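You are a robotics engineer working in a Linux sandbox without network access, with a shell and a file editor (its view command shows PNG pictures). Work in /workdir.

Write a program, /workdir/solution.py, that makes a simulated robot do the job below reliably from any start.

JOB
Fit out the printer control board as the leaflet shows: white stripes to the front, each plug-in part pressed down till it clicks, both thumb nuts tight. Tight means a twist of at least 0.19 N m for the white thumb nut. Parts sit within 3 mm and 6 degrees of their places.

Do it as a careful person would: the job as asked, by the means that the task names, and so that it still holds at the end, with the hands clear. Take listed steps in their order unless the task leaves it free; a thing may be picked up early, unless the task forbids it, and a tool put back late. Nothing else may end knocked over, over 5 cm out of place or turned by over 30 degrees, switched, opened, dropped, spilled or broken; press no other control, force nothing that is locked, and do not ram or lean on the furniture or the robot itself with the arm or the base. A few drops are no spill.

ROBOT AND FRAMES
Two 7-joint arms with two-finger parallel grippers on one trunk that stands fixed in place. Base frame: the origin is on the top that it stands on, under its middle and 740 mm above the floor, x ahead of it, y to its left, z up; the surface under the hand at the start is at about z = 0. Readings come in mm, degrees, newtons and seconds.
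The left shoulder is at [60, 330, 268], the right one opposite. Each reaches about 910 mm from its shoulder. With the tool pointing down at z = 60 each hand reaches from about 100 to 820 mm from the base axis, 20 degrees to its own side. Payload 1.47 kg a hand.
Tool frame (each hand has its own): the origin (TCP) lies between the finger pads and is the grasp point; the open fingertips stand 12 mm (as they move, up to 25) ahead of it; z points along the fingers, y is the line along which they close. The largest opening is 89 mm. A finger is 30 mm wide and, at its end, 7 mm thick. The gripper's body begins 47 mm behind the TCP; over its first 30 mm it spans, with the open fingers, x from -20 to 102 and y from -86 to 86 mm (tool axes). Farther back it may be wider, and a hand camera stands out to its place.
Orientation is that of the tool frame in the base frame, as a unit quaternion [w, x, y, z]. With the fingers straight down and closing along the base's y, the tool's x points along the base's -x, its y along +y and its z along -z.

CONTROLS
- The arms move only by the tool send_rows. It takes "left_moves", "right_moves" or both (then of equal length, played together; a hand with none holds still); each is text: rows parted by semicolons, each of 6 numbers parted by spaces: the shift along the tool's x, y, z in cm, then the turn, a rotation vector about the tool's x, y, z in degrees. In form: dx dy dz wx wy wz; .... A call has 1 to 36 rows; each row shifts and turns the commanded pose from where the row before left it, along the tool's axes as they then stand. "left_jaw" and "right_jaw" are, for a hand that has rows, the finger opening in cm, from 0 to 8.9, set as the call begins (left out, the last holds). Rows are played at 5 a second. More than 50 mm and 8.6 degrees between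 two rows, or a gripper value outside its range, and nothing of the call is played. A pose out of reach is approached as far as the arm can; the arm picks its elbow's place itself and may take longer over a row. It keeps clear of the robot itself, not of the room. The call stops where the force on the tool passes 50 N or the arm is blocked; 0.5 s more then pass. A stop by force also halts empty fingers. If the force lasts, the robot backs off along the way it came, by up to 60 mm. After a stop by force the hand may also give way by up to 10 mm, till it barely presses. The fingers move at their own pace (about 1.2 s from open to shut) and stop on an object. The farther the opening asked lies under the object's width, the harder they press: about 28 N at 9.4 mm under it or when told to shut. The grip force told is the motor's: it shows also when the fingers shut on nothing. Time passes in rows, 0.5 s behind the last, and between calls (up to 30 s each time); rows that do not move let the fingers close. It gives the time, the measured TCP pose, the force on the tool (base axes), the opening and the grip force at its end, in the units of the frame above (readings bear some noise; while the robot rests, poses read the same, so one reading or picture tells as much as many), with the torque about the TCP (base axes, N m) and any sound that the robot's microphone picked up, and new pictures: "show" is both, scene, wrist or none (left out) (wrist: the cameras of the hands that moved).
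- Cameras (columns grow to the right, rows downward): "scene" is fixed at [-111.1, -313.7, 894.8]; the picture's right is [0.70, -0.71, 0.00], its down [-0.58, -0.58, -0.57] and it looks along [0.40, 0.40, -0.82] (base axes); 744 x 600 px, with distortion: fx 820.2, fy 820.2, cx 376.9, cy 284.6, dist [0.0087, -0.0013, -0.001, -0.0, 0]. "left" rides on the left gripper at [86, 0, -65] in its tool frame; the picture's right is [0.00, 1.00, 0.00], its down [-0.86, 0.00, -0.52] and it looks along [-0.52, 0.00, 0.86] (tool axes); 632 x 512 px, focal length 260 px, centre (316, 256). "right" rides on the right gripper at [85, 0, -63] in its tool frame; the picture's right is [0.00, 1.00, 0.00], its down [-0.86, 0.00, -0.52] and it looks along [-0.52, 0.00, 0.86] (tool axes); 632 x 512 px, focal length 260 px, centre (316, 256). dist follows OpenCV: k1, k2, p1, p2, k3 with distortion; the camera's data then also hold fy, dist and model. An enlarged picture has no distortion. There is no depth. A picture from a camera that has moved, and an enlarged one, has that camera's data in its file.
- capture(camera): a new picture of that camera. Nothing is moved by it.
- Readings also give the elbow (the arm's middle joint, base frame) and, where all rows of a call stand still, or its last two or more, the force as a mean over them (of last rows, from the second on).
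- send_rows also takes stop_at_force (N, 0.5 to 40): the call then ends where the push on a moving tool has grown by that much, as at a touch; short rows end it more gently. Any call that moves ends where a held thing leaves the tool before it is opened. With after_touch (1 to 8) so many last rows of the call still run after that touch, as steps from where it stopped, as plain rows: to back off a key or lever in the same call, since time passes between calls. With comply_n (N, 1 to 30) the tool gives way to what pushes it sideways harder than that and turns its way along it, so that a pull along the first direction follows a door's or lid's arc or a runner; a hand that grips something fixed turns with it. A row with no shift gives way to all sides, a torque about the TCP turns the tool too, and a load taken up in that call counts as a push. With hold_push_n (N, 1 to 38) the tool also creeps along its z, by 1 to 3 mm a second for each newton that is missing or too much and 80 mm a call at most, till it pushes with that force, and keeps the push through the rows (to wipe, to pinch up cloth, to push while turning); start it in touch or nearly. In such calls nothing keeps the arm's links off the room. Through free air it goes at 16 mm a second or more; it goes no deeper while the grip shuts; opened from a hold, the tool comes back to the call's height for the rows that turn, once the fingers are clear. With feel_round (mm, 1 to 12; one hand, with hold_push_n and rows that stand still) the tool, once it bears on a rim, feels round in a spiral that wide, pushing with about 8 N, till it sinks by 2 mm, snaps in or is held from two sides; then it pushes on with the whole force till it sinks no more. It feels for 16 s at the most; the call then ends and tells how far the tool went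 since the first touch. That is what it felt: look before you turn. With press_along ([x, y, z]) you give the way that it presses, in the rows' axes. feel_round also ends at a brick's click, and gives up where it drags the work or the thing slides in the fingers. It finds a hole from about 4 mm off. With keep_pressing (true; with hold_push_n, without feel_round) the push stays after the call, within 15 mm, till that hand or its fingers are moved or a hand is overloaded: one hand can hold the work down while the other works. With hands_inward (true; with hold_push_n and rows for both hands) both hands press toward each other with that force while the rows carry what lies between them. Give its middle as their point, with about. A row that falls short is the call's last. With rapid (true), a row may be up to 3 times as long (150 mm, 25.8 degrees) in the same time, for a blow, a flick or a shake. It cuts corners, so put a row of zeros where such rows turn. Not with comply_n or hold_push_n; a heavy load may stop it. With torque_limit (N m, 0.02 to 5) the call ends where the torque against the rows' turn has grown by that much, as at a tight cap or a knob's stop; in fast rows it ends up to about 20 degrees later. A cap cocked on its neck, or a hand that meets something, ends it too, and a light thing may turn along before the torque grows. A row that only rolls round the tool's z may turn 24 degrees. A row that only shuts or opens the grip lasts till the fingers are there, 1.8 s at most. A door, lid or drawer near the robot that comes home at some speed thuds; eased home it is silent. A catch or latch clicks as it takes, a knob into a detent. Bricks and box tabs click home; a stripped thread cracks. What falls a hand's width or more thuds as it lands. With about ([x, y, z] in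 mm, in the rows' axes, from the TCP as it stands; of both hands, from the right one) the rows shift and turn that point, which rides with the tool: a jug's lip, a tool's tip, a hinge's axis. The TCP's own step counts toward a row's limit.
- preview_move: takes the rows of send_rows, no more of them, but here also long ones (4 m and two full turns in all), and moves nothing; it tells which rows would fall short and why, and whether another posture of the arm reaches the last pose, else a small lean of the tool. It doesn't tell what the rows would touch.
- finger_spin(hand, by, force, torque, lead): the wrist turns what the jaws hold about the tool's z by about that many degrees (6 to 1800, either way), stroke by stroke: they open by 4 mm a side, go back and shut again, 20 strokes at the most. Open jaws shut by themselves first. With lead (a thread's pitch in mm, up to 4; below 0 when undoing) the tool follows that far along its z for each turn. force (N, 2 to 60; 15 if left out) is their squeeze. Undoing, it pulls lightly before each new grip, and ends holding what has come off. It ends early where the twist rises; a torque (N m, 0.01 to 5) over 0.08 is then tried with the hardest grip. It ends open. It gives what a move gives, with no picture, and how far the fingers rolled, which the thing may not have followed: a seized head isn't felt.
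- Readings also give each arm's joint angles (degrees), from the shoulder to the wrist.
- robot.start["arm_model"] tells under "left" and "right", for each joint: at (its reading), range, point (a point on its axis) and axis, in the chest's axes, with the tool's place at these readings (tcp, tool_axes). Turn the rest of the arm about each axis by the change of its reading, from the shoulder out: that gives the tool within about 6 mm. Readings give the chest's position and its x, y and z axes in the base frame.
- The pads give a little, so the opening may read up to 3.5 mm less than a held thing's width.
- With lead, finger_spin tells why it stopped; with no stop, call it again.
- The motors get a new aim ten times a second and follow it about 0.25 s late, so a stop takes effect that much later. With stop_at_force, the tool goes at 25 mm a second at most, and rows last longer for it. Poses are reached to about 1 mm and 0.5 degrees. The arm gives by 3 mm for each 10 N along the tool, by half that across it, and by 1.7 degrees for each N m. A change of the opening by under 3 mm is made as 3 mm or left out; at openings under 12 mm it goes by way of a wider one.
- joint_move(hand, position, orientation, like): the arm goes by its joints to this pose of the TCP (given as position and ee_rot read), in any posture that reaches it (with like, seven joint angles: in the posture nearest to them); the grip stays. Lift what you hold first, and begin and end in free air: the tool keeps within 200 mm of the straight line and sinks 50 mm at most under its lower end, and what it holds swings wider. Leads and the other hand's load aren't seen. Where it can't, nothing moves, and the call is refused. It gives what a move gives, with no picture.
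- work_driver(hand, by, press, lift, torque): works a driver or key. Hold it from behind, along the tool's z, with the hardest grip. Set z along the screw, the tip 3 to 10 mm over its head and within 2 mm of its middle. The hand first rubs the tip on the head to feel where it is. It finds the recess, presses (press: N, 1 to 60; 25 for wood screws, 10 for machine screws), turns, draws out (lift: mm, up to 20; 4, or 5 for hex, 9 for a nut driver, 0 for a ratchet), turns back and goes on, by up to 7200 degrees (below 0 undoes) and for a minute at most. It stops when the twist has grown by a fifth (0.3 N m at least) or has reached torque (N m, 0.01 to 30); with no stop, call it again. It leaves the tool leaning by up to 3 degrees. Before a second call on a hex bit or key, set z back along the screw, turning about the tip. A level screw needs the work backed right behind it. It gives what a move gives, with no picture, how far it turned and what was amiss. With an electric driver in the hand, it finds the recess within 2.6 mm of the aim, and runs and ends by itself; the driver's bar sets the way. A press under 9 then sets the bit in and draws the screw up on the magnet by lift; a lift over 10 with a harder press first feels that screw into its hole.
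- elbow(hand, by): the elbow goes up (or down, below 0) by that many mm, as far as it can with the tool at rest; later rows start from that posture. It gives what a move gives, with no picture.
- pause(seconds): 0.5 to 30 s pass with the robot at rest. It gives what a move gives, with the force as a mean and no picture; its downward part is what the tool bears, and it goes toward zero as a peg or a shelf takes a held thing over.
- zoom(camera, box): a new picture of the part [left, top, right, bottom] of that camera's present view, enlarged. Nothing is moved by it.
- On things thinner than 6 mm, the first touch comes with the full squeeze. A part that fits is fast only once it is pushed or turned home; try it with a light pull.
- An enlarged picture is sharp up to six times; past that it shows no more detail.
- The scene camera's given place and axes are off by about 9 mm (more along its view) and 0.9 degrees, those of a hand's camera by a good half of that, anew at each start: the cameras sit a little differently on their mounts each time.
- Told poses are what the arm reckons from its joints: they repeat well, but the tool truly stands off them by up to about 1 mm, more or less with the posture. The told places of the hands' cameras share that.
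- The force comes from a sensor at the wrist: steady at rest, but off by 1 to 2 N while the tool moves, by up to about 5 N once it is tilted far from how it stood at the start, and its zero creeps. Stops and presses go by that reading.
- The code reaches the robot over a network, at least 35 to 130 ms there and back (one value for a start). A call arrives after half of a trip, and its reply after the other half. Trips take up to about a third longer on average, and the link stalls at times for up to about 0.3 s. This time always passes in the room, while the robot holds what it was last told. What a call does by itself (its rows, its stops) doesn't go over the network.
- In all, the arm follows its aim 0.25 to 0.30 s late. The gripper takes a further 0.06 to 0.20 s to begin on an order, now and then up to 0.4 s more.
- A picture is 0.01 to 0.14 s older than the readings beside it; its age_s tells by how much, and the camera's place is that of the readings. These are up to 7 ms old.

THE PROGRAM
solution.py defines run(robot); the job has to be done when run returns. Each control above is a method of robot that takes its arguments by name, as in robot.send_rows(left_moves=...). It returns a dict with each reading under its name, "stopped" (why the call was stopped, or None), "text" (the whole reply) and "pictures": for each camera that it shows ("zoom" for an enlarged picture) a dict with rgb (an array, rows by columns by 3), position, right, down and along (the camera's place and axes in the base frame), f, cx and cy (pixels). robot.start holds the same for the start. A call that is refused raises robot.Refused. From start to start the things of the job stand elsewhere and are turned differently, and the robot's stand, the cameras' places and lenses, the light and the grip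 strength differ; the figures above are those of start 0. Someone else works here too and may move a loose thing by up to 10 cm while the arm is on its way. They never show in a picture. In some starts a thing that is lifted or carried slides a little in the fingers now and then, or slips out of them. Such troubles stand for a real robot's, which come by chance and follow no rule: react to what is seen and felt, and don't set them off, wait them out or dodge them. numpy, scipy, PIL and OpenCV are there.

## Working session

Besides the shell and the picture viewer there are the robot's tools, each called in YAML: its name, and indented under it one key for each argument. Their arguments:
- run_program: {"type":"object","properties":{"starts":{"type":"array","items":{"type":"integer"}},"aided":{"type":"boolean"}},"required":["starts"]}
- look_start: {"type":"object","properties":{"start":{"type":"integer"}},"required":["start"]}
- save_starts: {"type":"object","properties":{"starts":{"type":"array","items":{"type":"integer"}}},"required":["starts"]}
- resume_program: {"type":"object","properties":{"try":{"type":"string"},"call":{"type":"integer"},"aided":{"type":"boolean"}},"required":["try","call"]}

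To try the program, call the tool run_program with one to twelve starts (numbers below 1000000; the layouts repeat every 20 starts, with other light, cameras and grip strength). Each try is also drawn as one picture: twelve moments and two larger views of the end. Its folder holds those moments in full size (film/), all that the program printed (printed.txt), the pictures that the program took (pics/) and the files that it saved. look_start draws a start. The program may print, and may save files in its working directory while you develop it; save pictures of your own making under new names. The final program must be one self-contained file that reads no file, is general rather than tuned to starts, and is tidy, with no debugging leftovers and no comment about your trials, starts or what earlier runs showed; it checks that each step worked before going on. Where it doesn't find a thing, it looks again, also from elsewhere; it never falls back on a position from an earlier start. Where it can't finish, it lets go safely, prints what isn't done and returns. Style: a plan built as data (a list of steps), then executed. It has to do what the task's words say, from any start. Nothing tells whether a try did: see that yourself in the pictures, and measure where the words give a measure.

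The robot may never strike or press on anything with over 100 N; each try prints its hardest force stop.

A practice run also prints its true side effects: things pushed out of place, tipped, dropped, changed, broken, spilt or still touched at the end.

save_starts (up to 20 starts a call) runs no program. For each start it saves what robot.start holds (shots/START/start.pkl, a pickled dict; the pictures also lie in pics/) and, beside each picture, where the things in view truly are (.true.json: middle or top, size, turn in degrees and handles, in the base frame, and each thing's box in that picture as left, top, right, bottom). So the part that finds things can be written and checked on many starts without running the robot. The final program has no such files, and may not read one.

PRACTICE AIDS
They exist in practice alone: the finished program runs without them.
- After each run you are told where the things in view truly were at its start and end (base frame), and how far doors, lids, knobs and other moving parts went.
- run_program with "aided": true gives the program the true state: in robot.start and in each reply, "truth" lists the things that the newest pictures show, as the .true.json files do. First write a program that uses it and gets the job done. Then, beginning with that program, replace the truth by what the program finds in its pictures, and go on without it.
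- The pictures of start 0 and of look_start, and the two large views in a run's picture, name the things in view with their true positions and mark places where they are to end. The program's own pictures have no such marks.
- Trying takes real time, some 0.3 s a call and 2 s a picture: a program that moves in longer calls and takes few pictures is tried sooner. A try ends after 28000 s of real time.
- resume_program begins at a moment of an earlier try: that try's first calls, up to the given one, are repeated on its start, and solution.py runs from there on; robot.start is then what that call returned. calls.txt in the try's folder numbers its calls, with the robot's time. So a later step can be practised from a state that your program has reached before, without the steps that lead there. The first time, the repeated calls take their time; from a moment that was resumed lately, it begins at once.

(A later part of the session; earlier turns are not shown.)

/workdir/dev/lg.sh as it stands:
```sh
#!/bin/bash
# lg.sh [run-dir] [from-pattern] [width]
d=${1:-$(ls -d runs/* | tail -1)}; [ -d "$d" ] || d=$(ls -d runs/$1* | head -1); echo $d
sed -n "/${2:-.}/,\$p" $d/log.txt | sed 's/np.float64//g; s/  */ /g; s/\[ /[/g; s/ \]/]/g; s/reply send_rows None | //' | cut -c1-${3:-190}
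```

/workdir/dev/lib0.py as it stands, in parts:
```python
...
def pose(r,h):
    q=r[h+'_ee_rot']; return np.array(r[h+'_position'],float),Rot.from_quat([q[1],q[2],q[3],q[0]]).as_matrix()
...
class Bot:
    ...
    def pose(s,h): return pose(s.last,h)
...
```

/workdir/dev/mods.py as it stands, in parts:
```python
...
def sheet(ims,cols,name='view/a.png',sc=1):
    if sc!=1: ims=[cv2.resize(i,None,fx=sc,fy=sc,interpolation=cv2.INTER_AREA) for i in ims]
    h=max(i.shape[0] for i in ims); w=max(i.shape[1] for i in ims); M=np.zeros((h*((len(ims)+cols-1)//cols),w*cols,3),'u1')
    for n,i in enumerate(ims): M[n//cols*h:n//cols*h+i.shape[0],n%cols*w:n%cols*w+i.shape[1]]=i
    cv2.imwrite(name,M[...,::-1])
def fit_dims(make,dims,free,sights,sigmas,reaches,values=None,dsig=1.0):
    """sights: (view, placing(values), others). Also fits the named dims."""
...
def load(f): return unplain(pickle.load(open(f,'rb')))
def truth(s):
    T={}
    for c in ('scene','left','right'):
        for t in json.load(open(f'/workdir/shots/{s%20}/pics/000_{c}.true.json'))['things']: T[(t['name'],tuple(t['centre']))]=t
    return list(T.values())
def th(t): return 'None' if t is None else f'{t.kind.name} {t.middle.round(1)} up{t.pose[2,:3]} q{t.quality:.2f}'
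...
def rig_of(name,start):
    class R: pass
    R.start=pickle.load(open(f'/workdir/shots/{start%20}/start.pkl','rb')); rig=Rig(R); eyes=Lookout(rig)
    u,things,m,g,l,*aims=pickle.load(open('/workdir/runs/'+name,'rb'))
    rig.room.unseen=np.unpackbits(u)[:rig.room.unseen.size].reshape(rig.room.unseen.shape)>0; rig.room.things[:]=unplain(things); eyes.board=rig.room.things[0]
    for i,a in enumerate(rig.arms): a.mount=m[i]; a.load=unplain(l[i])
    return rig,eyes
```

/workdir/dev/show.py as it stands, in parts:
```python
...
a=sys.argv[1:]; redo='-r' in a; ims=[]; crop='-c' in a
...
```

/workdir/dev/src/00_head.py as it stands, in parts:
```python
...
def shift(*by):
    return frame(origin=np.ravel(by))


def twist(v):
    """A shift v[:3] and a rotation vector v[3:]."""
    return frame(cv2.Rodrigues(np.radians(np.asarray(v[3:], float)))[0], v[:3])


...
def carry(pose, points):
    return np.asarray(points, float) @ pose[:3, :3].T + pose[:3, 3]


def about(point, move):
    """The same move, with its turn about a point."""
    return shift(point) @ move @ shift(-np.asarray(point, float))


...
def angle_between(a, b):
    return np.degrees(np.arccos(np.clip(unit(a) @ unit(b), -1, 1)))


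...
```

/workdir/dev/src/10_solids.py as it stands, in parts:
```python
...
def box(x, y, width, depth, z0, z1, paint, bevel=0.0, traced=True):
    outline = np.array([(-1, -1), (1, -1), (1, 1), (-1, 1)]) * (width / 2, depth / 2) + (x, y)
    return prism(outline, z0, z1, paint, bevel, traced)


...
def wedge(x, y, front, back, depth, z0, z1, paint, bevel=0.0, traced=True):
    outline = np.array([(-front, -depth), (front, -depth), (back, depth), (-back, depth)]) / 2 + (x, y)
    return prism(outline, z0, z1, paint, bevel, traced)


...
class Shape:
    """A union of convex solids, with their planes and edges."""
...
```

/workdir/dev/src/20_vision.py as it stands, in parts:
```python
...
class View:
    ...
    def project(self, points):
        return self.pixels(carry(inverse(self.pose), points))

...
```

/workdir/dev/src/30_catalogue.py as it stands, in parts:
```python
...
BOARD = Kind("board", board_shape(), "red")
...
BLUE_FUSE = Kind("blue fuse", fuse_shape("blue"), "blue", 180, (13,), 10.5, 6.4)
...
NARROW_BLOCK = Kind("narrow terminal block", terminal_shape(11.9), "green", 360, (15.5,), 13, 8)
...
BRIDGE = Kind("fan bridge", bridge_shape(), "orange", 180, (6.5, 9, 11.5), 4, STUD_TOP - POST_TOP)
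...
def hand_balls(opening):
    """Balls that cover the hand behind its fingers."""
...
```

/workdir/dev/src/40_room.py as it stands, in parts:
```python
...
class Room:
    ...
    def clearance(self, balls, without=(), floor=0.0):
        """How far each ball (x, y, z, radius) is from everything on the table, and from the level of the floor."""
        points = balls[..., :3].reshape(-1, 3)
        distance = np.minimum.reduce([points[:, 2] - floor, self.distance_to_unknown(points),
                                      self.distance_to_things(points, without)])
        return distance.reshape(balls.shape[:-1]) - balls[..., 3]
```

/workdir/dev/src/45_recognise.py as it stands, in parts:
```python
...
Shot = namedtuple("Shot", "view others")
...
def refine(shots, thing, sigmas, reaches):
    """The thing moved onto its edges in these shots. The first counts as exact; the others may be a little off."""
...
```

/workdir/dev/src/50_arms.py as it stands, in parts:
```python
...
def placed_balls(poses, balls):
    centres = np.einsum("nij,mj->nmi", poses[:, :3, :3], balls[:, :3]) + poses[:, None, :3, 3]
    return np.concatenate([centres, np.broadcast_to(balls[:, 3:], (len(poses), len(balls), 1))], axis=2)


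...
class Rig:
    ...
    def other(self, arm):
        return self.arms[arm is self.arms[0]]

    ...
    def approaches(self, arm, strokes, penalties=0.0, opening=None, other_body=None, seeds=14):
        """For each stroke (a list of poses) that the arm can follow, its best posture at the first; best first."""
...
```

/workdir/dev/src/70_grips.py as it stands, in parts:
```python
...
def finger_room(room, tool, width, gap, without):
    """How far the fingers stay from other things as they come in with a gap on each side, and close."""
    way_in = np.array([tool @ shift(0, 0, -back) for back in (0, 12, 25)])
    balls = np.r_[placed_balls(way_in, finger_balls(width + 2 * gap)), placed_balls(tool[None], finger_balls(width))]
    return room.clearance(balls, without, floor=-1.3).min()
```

```bash
cd /workdir && dev/lg.sh 017 . 140 | grep -v ' err \| lifted\| released\| correction\| meet\| above'
```

```text
runs/017_start0
[2 85s] rec 001_rec 1 [475. 210.] -> green driver [475.1 209.8 7.3] up[0.98 0. -0.2] q0.50
[2 85s] rec 002_rec 1 [461. 279.] -> radio module [460.7 279.4 7.2] up[-0. -0. 1.] q0.70
[2 85s] rec 003_rec 1 [181. -182.] -> blue fuse [181.9 -182.7 2.6] up[-0. 1. 0.] q0.93
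[2 85s] ===== blue fuse 98
[2 85s] TROUBLE no pick
[2 85s] ===== wide terminal block 98
[5 94s] rec 004_rec 1 [351. -212.] -> wide terminal block [349.3 -211.5 6.2] up[0. 1. 0.] q0.91
[5 94s] pick right [0. 23.64 -2.5 69.28 69.28 -69.28] ((22.0), (35.77499771118164)) 6
[8 100s] closed 22.0 [0. -0.2 -0.2] [0.16 0.14 0.66 0.11 -0.02 0.14]
[9 102s] load 006_sights [0.49 0.04 1.04 0.02] 0.8 91 [0.02 0.25 0.35]
[16 113s] load 007_sights [-0.02 -0.43 -0.61 0.09] [-0.28 -0.41 0.03] 0.87 223 [0.03 0.36 0.23]
[19 117s] closed 12.4 12.450000000000003 [-0.3 -1. 0.3] [0.2 0.6 0.2]
[21 120s] load 008_sights [-0.26 0.88 -0.03 -0.05] [0.68 0.51 0.74] 0.89 143 [0.03 0.23 0.32]
[27 131s] load 009_sights [-0.11 -0. 0.14 -0.03] [0.1 -0.36 0.14] 0.93 721 [0.05 0.25 1.48]
[29 134s] in? [0.28 -0.16 5.57 -0.08 0.08 -0.1] [-0.5 0.2 0.3]
[30 134s] press [-0. -0.24 3.27 0.08 -0.08 -0.1] [0.6 -0.8 -0.2]
[31 135s] press [0.34 0. 1.07 -0. 0. -0.1] [0.1 -0.7 0.]
[32 136s] press [0.58 0.36 0.67 0.08 0.08 -0.1] [-1.2 0.7 4.8]
[33 137s] press [0.78 0.45 0.67 -0.08 0.08 -0.1] [-2.8 2. 10.2]
[34 137s] press [0.68 0.56 0.57 0.08 0.08 -0.1] [-3. 2. 12.1]
[35 138s] press [0.74 0.62 0.47 0.16 0. -0.18] [-3.4 2.1 16.1]
[36 139s] heard: snap
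[36 139s] press [0.28 0.08 -0.43 0.24 0.08 -0.18] [-5.3 3.7 19.9]
[37 140s] eased [0.3 -0.02 -0.43 0.24 -0.08 -0.18] [1.7 -2.4 4.8]
[39 143s] seated 010_seated [-0.13 0.2 -0.18 0.08 0.62 -0.05] 0.0
[39 143s] ===== narrow terminal block 145
[39 143s] TROUBLE no pick
[39 143s] ===== radio module 145
[42 148s] rec 011_rec 2 [461. 279.] -> radio module [460.3 279.6 7.2] up[0. 0. 1.] q0.70
[42 148s] pick left [0. 2.5 36.4 0. 180. 0.] ((17.900000000000002), (52.44999957084656)) 6
[45 154s] closed 18.0 [-0.3 -0.2 0.6] [-0.13 -0.18 -0.5 -0.02 -0.11 -0.19]
[46 155s] load 013_sights [-0.27 0.18 -0.65 -0.08] 0.87 255 [0.06 0.21 0.5]
[49 160s] load 014_sights [-0. -0.01 -0.04 -0.05] [-0.03 -0.17 -0.18] 0.92 639 [0.05 0.21 0.43]
[51 163s] in? [-0.4 0.44 5.79 0.05 -0.06 0.13] [-1.9 2.4 8.]
[52 163s] load 015_sights [-0. -0.02 0.01 -0.04] [-0.16 -0.23 -0.1] 0.92 644 [0.05 0.21 0.43]
[54 166s] in? [-0.21 0.54 5.71 0.05 -0.05 0.13] [-2.3 2.6 8.5]
[55 183s] the left tool went since the first touch: [-0.7, 0.3, -2.4]
[55 183s] felt [-0.51 0.47 3.47 1.02 -0.7 -0.36] [-7.4 -3.9 8.9]
[56 184s] press [-0.63 0.48 3.36 1.35 -0.37 -0.69] [-7.2 -2.7 14.]
[57 184s] heard: snap
[57 184s] press [-0.33 0.58 0.46 1.51 -0.37 -0.85] [-4.7 -2.2 12.3]
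[58 185s] eased [-0.28 0.53 0.45 1.75 -0.45 -0.85] [-0.1 -4.1 1.1]
[60 188s] seated 016_seated [-0.62 0.47 0.86 0.62 0.56 -0.72] 0.7482208587630956
[60 188s] ===== fan bridge 173
[60 188s] TROUBLE no pick
[60 188s] ===== 173
```

```bash
cd /workdir && python3 dev/show.py 017_start0 7 8 9 10 14 16 13; cat >> dev/mods.py <<'EOF'
def why(rig,t,grips,top=6):
    r=rig.room; n=0; print(th(t))
    rows=[]
    for g in grips:
        tool=t.pose@g.tool; lean=angle_between(tool[:3,2],-Z)
        if lean<42: rows.append((max(finger_room(r,tool,g.width,gap,[t]) for gap in (6,3)),lean,g,tool))
    for f,lean,g,tool in sorted(rows,key=lambda x:-x[0])[:top]:
        print(' ',round(lean),carry(g.tool,(0,0,25.4)),'contact',round(g.contact),'fingers',round(f,1),'hand',[float(r.clearance(placed_balls((tool@shift(0,0,-h))[None],hand_balls(g.width+12))).min().round()) for h in (0,60)],
          [[round(float(a.cost),1) for a in rig.approaches(arm,[[tool@shift(0,0,-60),tool]],0,g.width+12,rig.other(arm).column)] for arm in rig.arms])
EOF
cat > dev/t1.py <<'EOF'
import sys; sys.path.insert(0,'/workdir/dev')
from mods import *
rig,eyes=rig_of('017_start0/state173.pkl',0); r=rig.room
for k,g in ((BLUE_FUSE,foot_grips),(NARROW_BLOCK,foot_grips),(BRIDGE,head_grips)):
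    why(rig,[t for t in r.things if t.kind is k][0],g(k),4)
EOF
python3 dev/t1.py
```

```text
blue fuse [ 181.9 -182.7    2.6] up[-0.  1.  0.] q0.93
  0 [ 0.  -1.4 -5. ] contact 14 fingers 2.5 hand [16.0, 23.0] [[6.4], []]
  0 [ 0.  -2.2 -5. ] contact 17 fingers 1.7 hand [16.0, 23.0] [[], []]
  0 [ 0.  -5.6 -5. ] contact 19 fingers -1.7 hand [16.0, 22.0] [[], []]
  15 [ 0.   -4.11 -4.47] contact 11 fingers -4.0 hand [17.0, 53.0] [[4.4], []]
narrow terminal block [289.8  40.6   6.8] up[-0.1   0.99  0.01] q0.88
  6 [ 0.    3.69 -2.5 ] contact 11 fingers -1.3 hand [-2.0, 53.0] [[3.9], [3.2]]
  6 [ 0.    0.69 -2.5 ] contact 25 fingers -4.3 hand [-2.0, 53.0] [[3.9], [3.2]]
  6 [ 0.   -3.81 -2.5 ] contact 45 fingers -4.8 hand [-2.0, 49.0] [[3.8], [3.2]]
  6 [ 0.   -9.31 -2.5 ] contact 56 fingers -5.3 hand [-1.0, 44.0] [[3.8], [3.2]]
fan bridge [ 482.5 -111.8    7.9] up[-0.  0.  1.] q0.70
  0 [0.   0.   7.91] contact 126 fingers 8.4 hand [-17.0, -9.0] [[], []]
  0 [0.   0.   7.91] contact 126 fingers 8.4 hand [-17.0, -9.0] [[], []]
  0 [ 0.    0.   10.41] contact 72 fingers 8.4 hand [-17.0, -9.0] [[], []]
  0 [ 0.    0.   10.41] contact 72 fingers 8.4 hand [-17.0, -9.0] [[], []]
```

View /workdir/view/a.png

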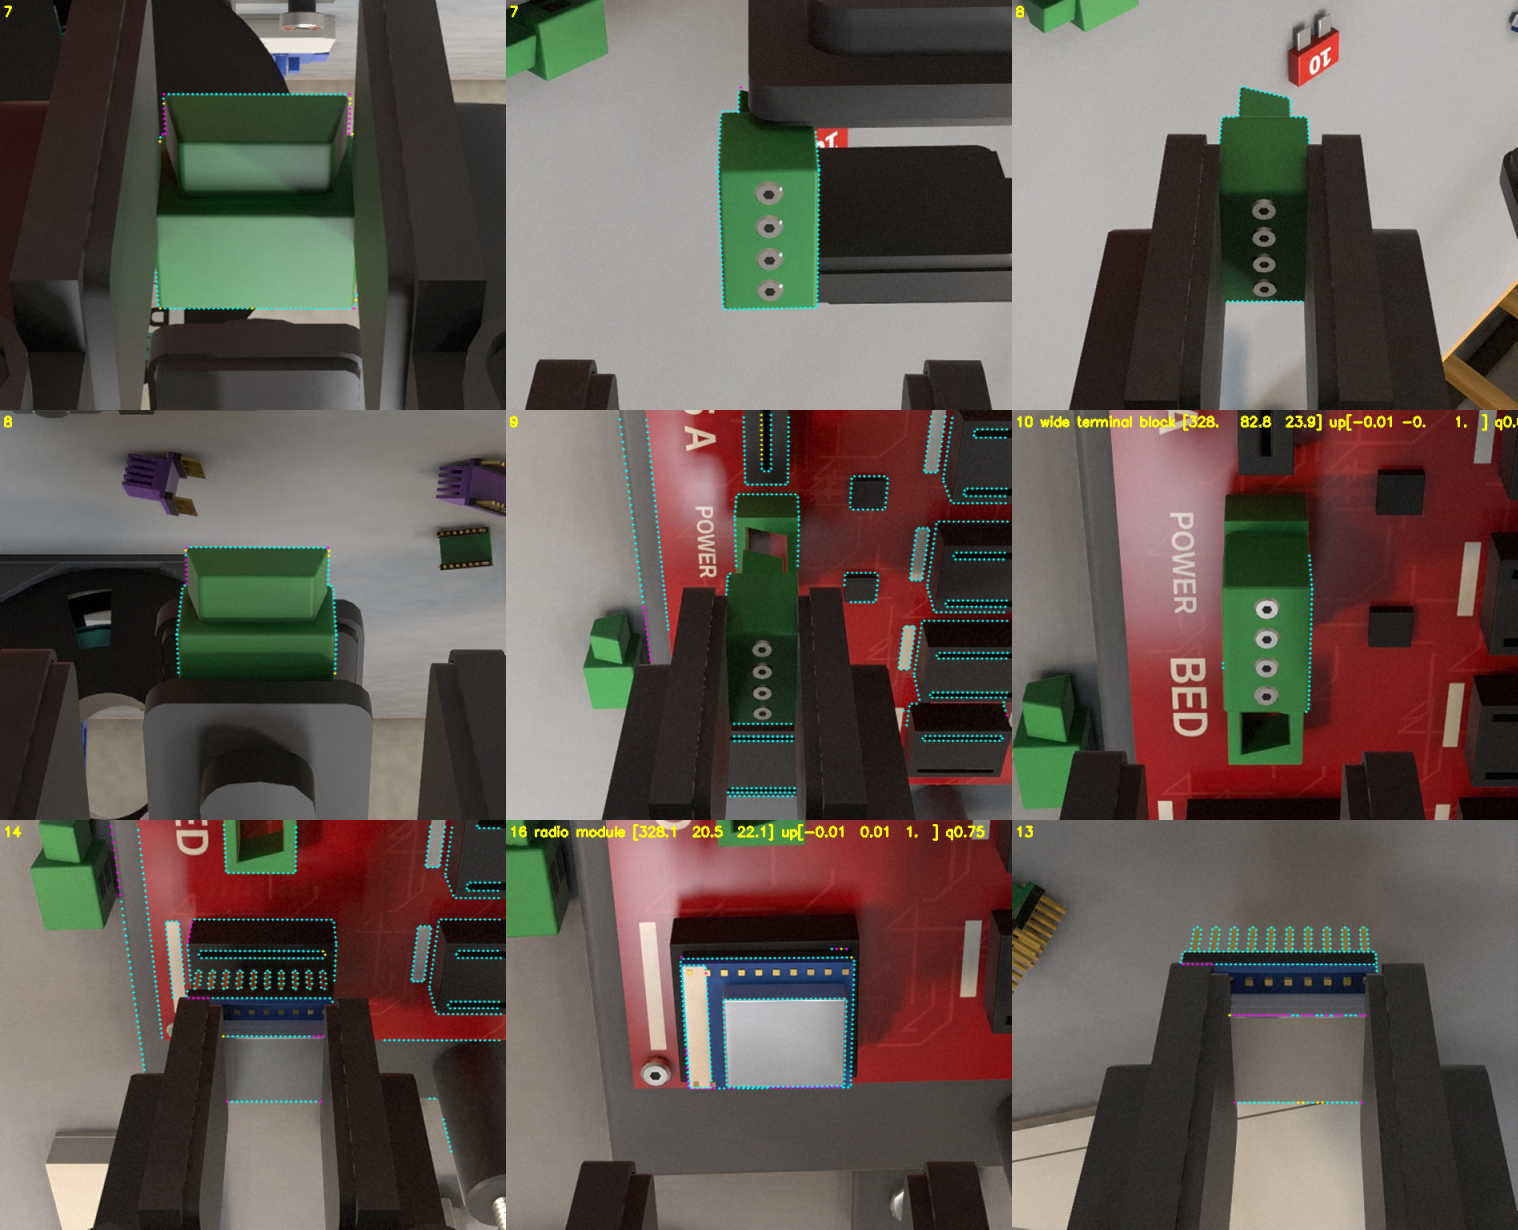

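```bash
cd /workdir && cat > dev/t1.py <<'EOF'
import sys; sys.path.insert(0,'/workdir/dev')
from mods import *
print([(t['name'],t['centre'],t['size']) for t in truth(0) if 'leaf' in t['name'] or 'narrow' in t['name'] or 'holder' in t['name']])
# rectify faces of the narrow block from all zooms that see them well
ims=[]
for f in sorted(glob.glob('runs/00[5-9]*/dump/*_rec.pkl')+glob.glob('runs/01*/dump/*_rec.pkl')):
    o=load(f); t=o[1]
    if t and t.kind is NARROW_BLOCK and t.quality>.45 and abs(t.pose[2,2])<.5:
        v=o[0]; c=v.project(t.middle); k=v.focal/np.linalg.norm(v.pose[:3,3]-t.middle)
        g=(np.stack(np.meshgrid(*[np.linspace(-17,17,240)]*2),-1)*k+c).astype('f4'); im=(cv2.remap(v.rgb,g,None,cv2.INTER_CUBIC).clip(0,255)/255)**.7*255
        im=im.astype('u1'); cv2.putText(im,f"{f[5:8]}{f.split('start')[1].split('/')[0]:>3} {f[-11:-8]} {t.pose[2,:2].round(1)} {t.quality:.2f}",(2,12),0,.4,(255,255,0),1); ims.append(im)
print(len(ims)); sheet(ims[:24],6)
EOF
python3 dev/t1.py
```

```text
[('narrow terminal block', [289.0, 41.0, 6.0], [12.0, 12.0, 23.0]), ('white plug holder', [290.0, -120.0, 5.0], [148.0, 40.0, 10.0]), ('orange shaft holder', [305.0, -330.0, 8.0], [48.0, 48.0, 15.0])]
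10
```

View /workdir/view/a.png

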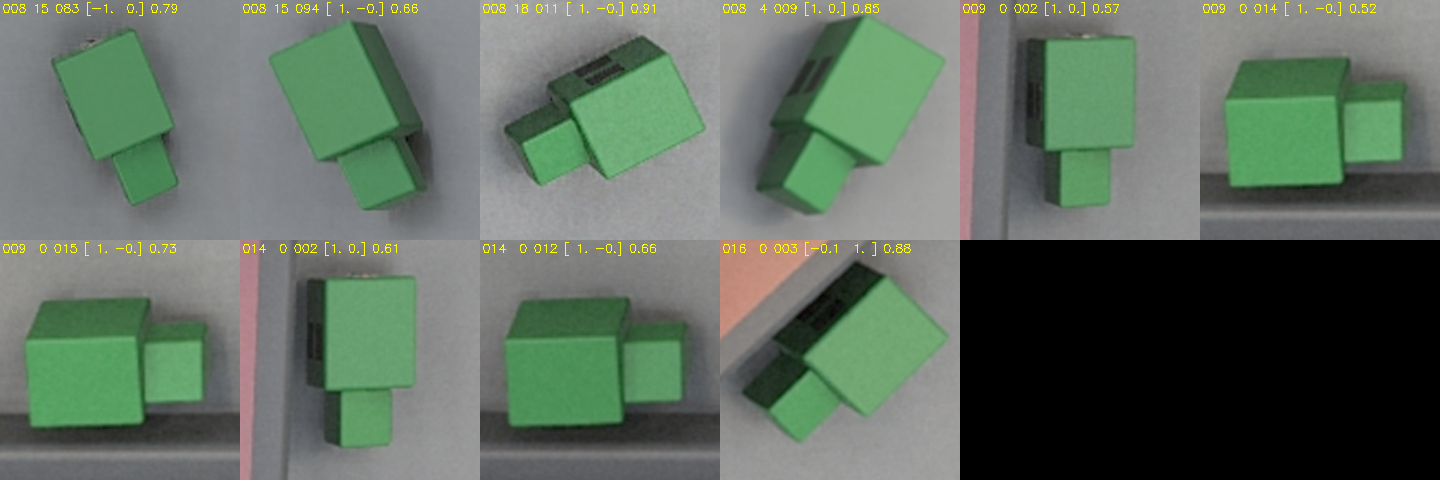

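```bash
cd /workdir && cat > dev/t1.py <<'EOF'
import sys; sys.path.insert(0,'/workdir/dev')
from mods import *
for f in ('008_start18/dump/011','008_start4/dump/009'):
    o=load(glob.glob(f'runs/{f}*')[0]); v,t=o[:2]; t=refine([Shot(v,[])],t,(3,3,3,5,5,5),(1,.7,.5))
    xs=np.arange(-6,6.01,.5); zs=np.arange(8,23,.5); P=np.array([[(x,-6.22,z) for x in xs] for z in zs]); g=v.project(carry(t.pose,P)).astype('f4')
    I=cv2.remap(v.rgb,g,None,cv2.INTER_CUBIC)[...,1]; print(I[6:14].mean(0).round(0)); print(I[:,[7,17]].mean(1).round(0))
def refit(make,dims,free,files):
    S=[];sig=[]
    for f in files:
        o=load(glob.glob(f'runs/{f}*')[0])[0]; o=[x for x in o if len(x[1].solids)!=len(BOARD.shape.solids)]
        for v,sh,pl,oth in o:
            n=len(sig); sig+=[1,1,.3,.4,.4,.4]; m=carry(pl,sh.middle)
            S.append((v,lambda x,n=n,pl=pl,m=m:about(m,twist(x[n:n+6]))@pl,[tuple(x) for x in oth]))
    return fit_dims(make,dims,free,S,sig,(1,.7,.5,.4,.4))
def term(w=22,d=12.45,h=23,f=20.6,b=15.8,wd=7.8,z=8,y=0,bv=.6):
    return Shape([box(0,0,w,d,z,h,'green',bv),wedge(0,y,f,b,wd,0,z,'green',bv)])
refit(term,dict(w=22,d=12.45,h=23,f=20.6,b=15.8,wd=7.8,z=8,y=0),['d','h','f','b','wd','z','y'],[f'017_start0/dump/{n:03d}' for n in (6,7,8)])
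def fuse(w=19,d=5.2,z=6.4,h=18.95,bw=5,bx=4.7,bd=.9):
    return Shape([box(0,0,w,d,z,h,'red',.65)]+[box(x,0,bw,bd,0,z,'pale') for x in (-bx,bx)])
refit(fuse,dict(w=19,d=5.2,z=6.4,h=18.95,bw=5,bx=4.7,bd=.9),['w','z','h','bw','bx','bd'],[f'015_start0/dump/{n:03d}' for n in (4,5,6,7)])
EOF
python3 dev/t1.py; python3 dev/show.py 015_start0 4 5 6 8
```

```text
[77. 66. 47. 32. 27. 29. 31. 31. 31. 36. 44. 50. 50. 42. 33. 30. 31. 32. 32. 37. 48. 53. 54. 66. 92.]
[38. 44. 51. 50. 46. 50. 52. 53. 29. 22. 25. 22. 23. 24. 22. 19. 21. 22. 38. 54. 55. 54. 54. 54. 55. 53. 53. 55. 55. 57.]
[54. 50. 42. 35. 30. 28. 28. 29. 29. 32. 36. 41. 43. 41. 38. 34. 32. 32. 33. 38. 43. 49. 55. 64. 77.]
[33. 43. 48. 47. 48. 48. 47. 47. 34. 23. 23. 23. 22. 22. 24. 23. 24. 24. 35. 49. 50. 50. 49. 49. 50. 52. 52. 51. 48. 73.]
support 0.9 med 0.019
d=12.42, h=23.12(±0.09), f=20.12(±0.10), b=15.73(±0.32), wd=7.56(±0.10), z=8.28(±0.10), y=-0.06(±0.07)
support 0.63 med 0.013
w=18.97(±0.07), z=6.06(±0.33), h=18.73(±0.33), bw=5.00(±1.00), bx=4.70(±1.00), bd=0.90(±1.00)
```

View /workdir/view/a.png

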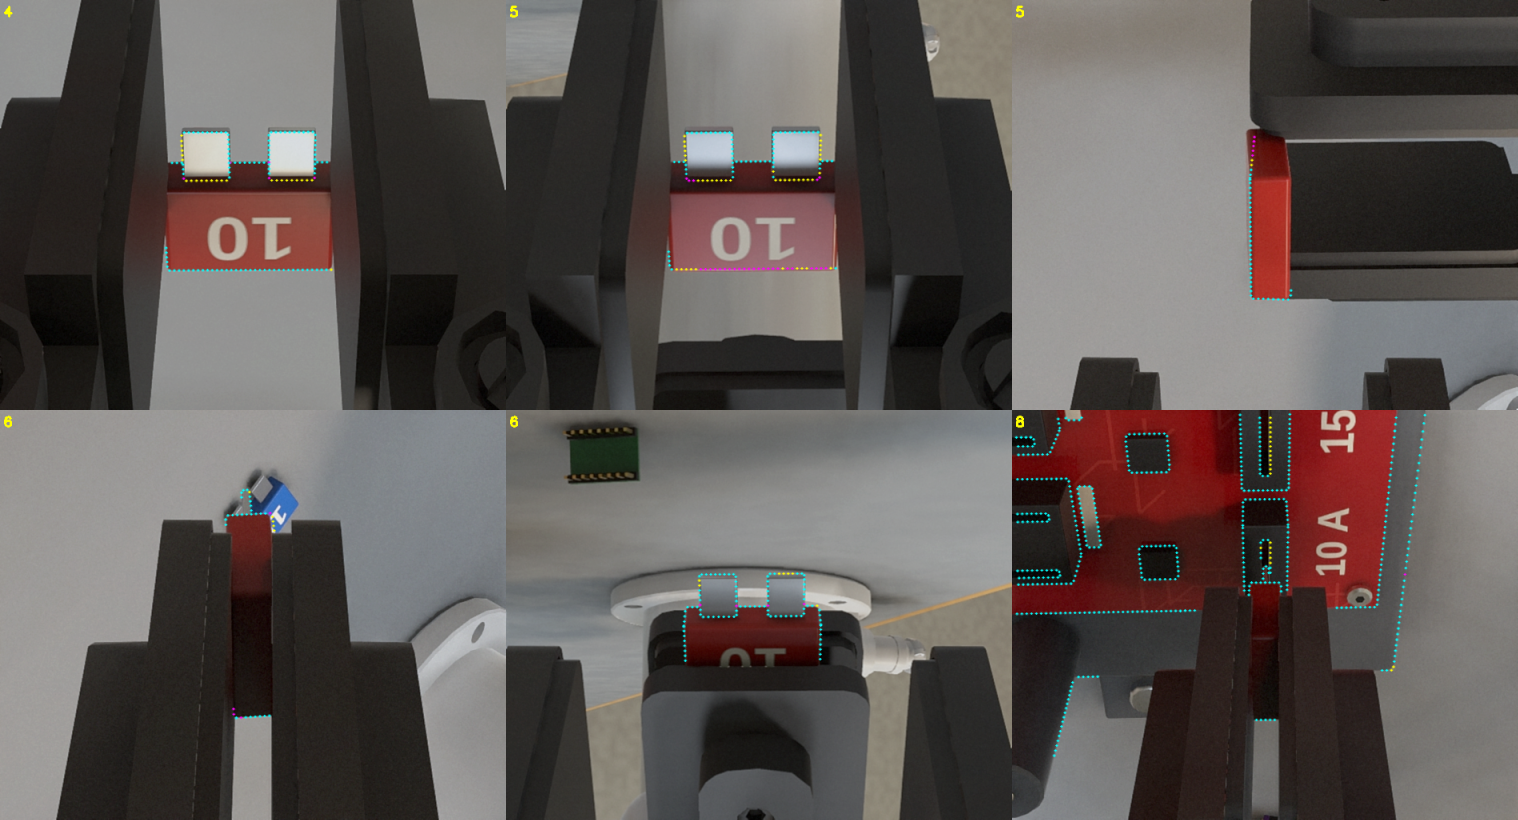

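```bash
cd /workdir && wc -l dev/src/*.py dev/*.py && cat dev/src/00_head.py dev/src/10_solids.py
```

```text
   110 dev/src/00_head.py
    95 dev/src/10_solids.py
   179 dev/src/20_vision.py
   156 dev/src/30_catalogue.py
   124 dev/src/40_room.py
   191 dev/src/45_recognise.py
   300 dev/src/50_arms.py
   204 dev/src/60_lookout.py
    68 dev/src/70_grips.py
   123 dev/src/75_hands.py
    95 dev/src/80_fitting.py
    46 dev/ba0.py
     5 dev/build.py
    12 dev/chk_survey.py
    32 dev/fit_board.py
    48 dev/fit_parts.py
    20 dev/fit_parts2.py
    25 dev/kin0.py
    52 dev/lib0.py
    89 dev/mods.py
    13 dev/mont.py
    21 dev/show.py
    20 dev/t1.py
     7 dev/t2.py
     9 dev/tab.py
    47 dev/x_debug.py
     9 dev/x_survey.py
    14 dev/x_test.py
  2114 total
"""Fits out the printer control board in the order of its leaflet.

Lengths are in mm, angles in degrees, and poses are 4 x 4 matrices. The board and its parts have x to the
right, y to the back and z up, with a part's origin at the middle of its lowest face.
"""
import functools
import itertools
import re
from collections import namedtuple
from dataclasses import dataclass, field

import cv2
import numpy as np
from scipy import ndimage
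from scipy.sparse.csgraph import dijkstra
from scipy.spatial import ConvexHull, cKDTree
from scipy.spatial.transform import Rotation

HANDS = ("left", "right")
X, Y, Z = np.eye(3)


class Trouble(Exception):
    """A step did not work."""


# ---------------------------------------------------------------- poses

def unit(v):
    v = np.asarray(v, float)
    return v / np.maximum(np.linalg.norm(v, axis=-1, keepdims=True), 1e-12)


def frame(axes=np.eye(3), origin=(0, 0, 0)):
    pose = np.eye(4)
    pose[:3, :3], pose[:3, 3] = axes, origin
    return pose


def square_frame(axes, origin):
    """A frame from its three axes, given with rounding errors."""
    return frame(Rotation.from_matrix(np.transpose(axes)).as_matrix(), origin)


def shift(*by):
    return frame(origin=np.ravel(by))


def twist(v):
    """A shift v[:3] and a rotation vector v[3:]."""
    return frame(cv2.Rodrigues(np.radians(np.asarray(v[3:], float)))[0], v[:3])


def turn(axis, angle):
    return twist(np.r_[0, 0, 0, unit(axis) * angle])


def inverse(pose):
    return frame(pose[:3, :3].T, -pose[:3, :3].T @ pose[:3, 3])


def carry(pose, points):
    return np.asarray(points, float) @ pose[:3, :3].T + pose[:3, 3]


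def about(point, move):
    """The same move, with its turn about a point."""
    return shift(point) @ move @ shift(-np.asarray(point, float))


def difference(a, b):
    """The twist that leads from a to b, in a's axes."""
    step = inverse(a) @ b
    return np.r_[step[:3, 3], Rotation.from_matrix(step[:3, :3]).as_rotvec(degrees=True)]


def apart(a, b):
    step = difference(a, b)
    return np.linalg.norm(step[:3]), np.linalg.norm(step[3:])


def between(a, b, count):
    """Evenly spaced poses on the straight way from a to b, with b as the last."""
    step = difference(a, b)
    return [a @ twist(step * (i + 1) / count) for i in range(count)]


def heading(v):
    return np.degrees(np.arctan2(v[1], v[0]))


def angle_between(a, b):
    return np.degrees(np.arccos(np.clip(unit(a) @ unit(b), -1, 1)))


def aligning(a, b):
    """The shortest turn that takes direction a to direction b."""
    axis = np.cross(a, b)
    if np.linalg.norm(axis) < 1e-9:
        axis = np.cross(a, Y if abs(unit(a)[1]) < 0.9 else X)
    return turn(axis, angle_between(a, b))


def tool_frame(along, camera_side, origin=(0, 0, 0)):
    along, side = unit(along), unit(camera_side)
    return frame(np.c_[side, np.cross(along, side), along], origin)


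DOWN = tool_frame(-Z, -X)


# ---------------------------------------------------------------- shapes

# "pale" stands for steel and for the sides of white things, which may show darker or brighter than the table.
PAINTS = {
    "green": (50, 145, 65), "purple": (100, 40, 135), "red": (205, 38, 32), "blue": (42, 95, 185),
    "navy": (28, 58, 125), "orange": (215, 105, 30), "gold": (160, 125, 55), "pcb": (145, 35, 40),
    "black": (34, 34, 34), "slate": (70, 72, 76), "white": (215, 208, 192), "pale": (140, 138, 134),
    "table": (120, 120, 120), "shade": (12, 12, 12),
}
PAINT = {name: index for index, name in enumerate(PAINTS)}

Solid = namedtuple("Solid", "corners paint bevel traced")


def prism(outline, z0, z1, paint, bevel=0.0, traced=True):
    """A convex prism on an anticlockwise outline. The edges of a traced solid are sought in pictures."""
    outline = np.asarray(outline, float)
    rings = [np.c_[outline, np.full(len(outline), z)] for z in (z0, z1)]
    return Solid(np.concatenate(rings), PAINT[paint], bevel, traced)


def box(x, y, width, depth, z0, z1, paint, bevel=0.0, traced=True):
    outline = np.array([(-1, -1), (1, -1), (1, 1), (-1, 1)]) * (width / 2, depth / 2) + (x, y)
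    return prism(outline, z0, z1, paint, bevel, traced)


def disc(x, y, diameter, z0, z1, paint, bevel=0.0, traced=True, sides=20):
    angles = np.arange(sides) * 2 * np.pi / sides
    return prism(np.c_[np.cos(angles), np.sin(angles)] * diameter / 2 + (x, y), z0, z1, paint, bevel, traced)


def wedge(x, y, front, back, depth, z0, z1, paint, bevel=0.0, traced=True):
    outline = np.array([(-front, -depth), (front, -depth), (back, depth), (-back, depth)]) / 2 + (x, y)
    return prism(outline, z0, z1, paint, bevel, traced)


def rounded(width, depth, radius, steps=4):
    angles = np.linspace(0, np.pi / 2, steps)
    arc = np.c_[np.cos(angles), np.sin(angles)] * radius + (width / 2 - radius, depth / 2 - radius)
    half = np.r_[arc, arc[::-1] * (-1, 1)]
    return np.r_[half, -half]


def moved(pose, solid, **changes):
    return solid._replace(corners=carry(pose, solid.corners), **changes)


class Shape:
    """A union of convex solids, with their planes and edges."""

    def __init__(self, solids):
        self.solids = list(solids)
        self.corners = np.concatenate([s.corners for s in self.solids])
        self.low, self.high = self.corners.min(0), self.corners.max(0)
        self.middle = (self.low + self.high) / 2
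        self.radius = np.linalg.norm(self.corners - self.middle, axis=1).max()
        self.paints = np.array([s.paint for s in self.solids])
        planes, edges, self.first_planes = [], [], []
        for index, solid in enumerate(self.solids):
            foot, top = np.split(solid.corners, 2)
            count, up = len(foot), unit(top[0] - foot[0])
            sides = unit(np.cross(np.roll(foot, -1, 0) - foot, up))
            ups = np.tile(up, (count, 1))
            self.first_planes.append(sum(map(len, planes)))
            planes.append(np.c_[np.r_[sides, [up, -up]], np.r_[(sides * foot).sum(1), up @ top[0], -up @ foot[0]]])
            for group in ((foot, np.roll(foot, -1, 0), sides, -ups), (top, np.roll(top, -1, 0), sides, ups),
                          (foot, top, sides, np.roll(sides, 1, 0))):
                edges.append(np.c_[np.hstack(group), np.tile((index, solid.bevel, solid.traced), (count, 1))])
        self.planes, edges = np.concatenate(planes), np.concatenate(edges)
        edges = edges[edges[:, 14] > 0]
        self.start, self.end, self.face, self.other_face = np.split(edges[:, :12], 4, axis=1)
        self.owner, self.bevel = edges[:, 12].astype(int), edges[:, 13]

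    def cast(self, eye, rays, grow=0.0):
        """The depth at which each ray enters the shape (inf: never), and the solid it enters."""
        slope = (self.planes[:, :3] @ rays.T).astype(np.float32)
        slope[np.abs(slope) < 1e-9] = 1e-9
        depth = (self.planes[:, 3] + grow - self.planes[:, :3] @ eye).astype(np.float32)[:, None] / slope
        entry = np.maximum.reduceat(np.where(slope < 0, depth, -np.inf), self.first_planes)
        leave = np.minimum.reduceat(np.where(slope > 0, depth, np.inf), self.first_planes)
        entry[(entry >= leave) | (entry <= 0)] = np.inf
        return entry.min(0), entry.argmin(0)

    def distance(self, points):
        """A lower bound on the distance of each point from the shape; below zero inside."""
        beyond = self.planes[:, :3] @ points.T - self.planes[:, 3:]
        return np.maximum.reduceat(beyond, self.first_planes).min(0)

    def edge_points(self, edges, shares, outward):
        """Points on edges, set on the bevel where its surface faces outward."""
        a, b = self.face[edges], self.other_face[edges]
        sharp = self.start[edges] + shares[:, None] * (self.end - self.start)[edges]
        return sharp + self.bevel[edges, None] * (outward - (a + b) / (1 + (a * b).sum(1))[:, None])
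```

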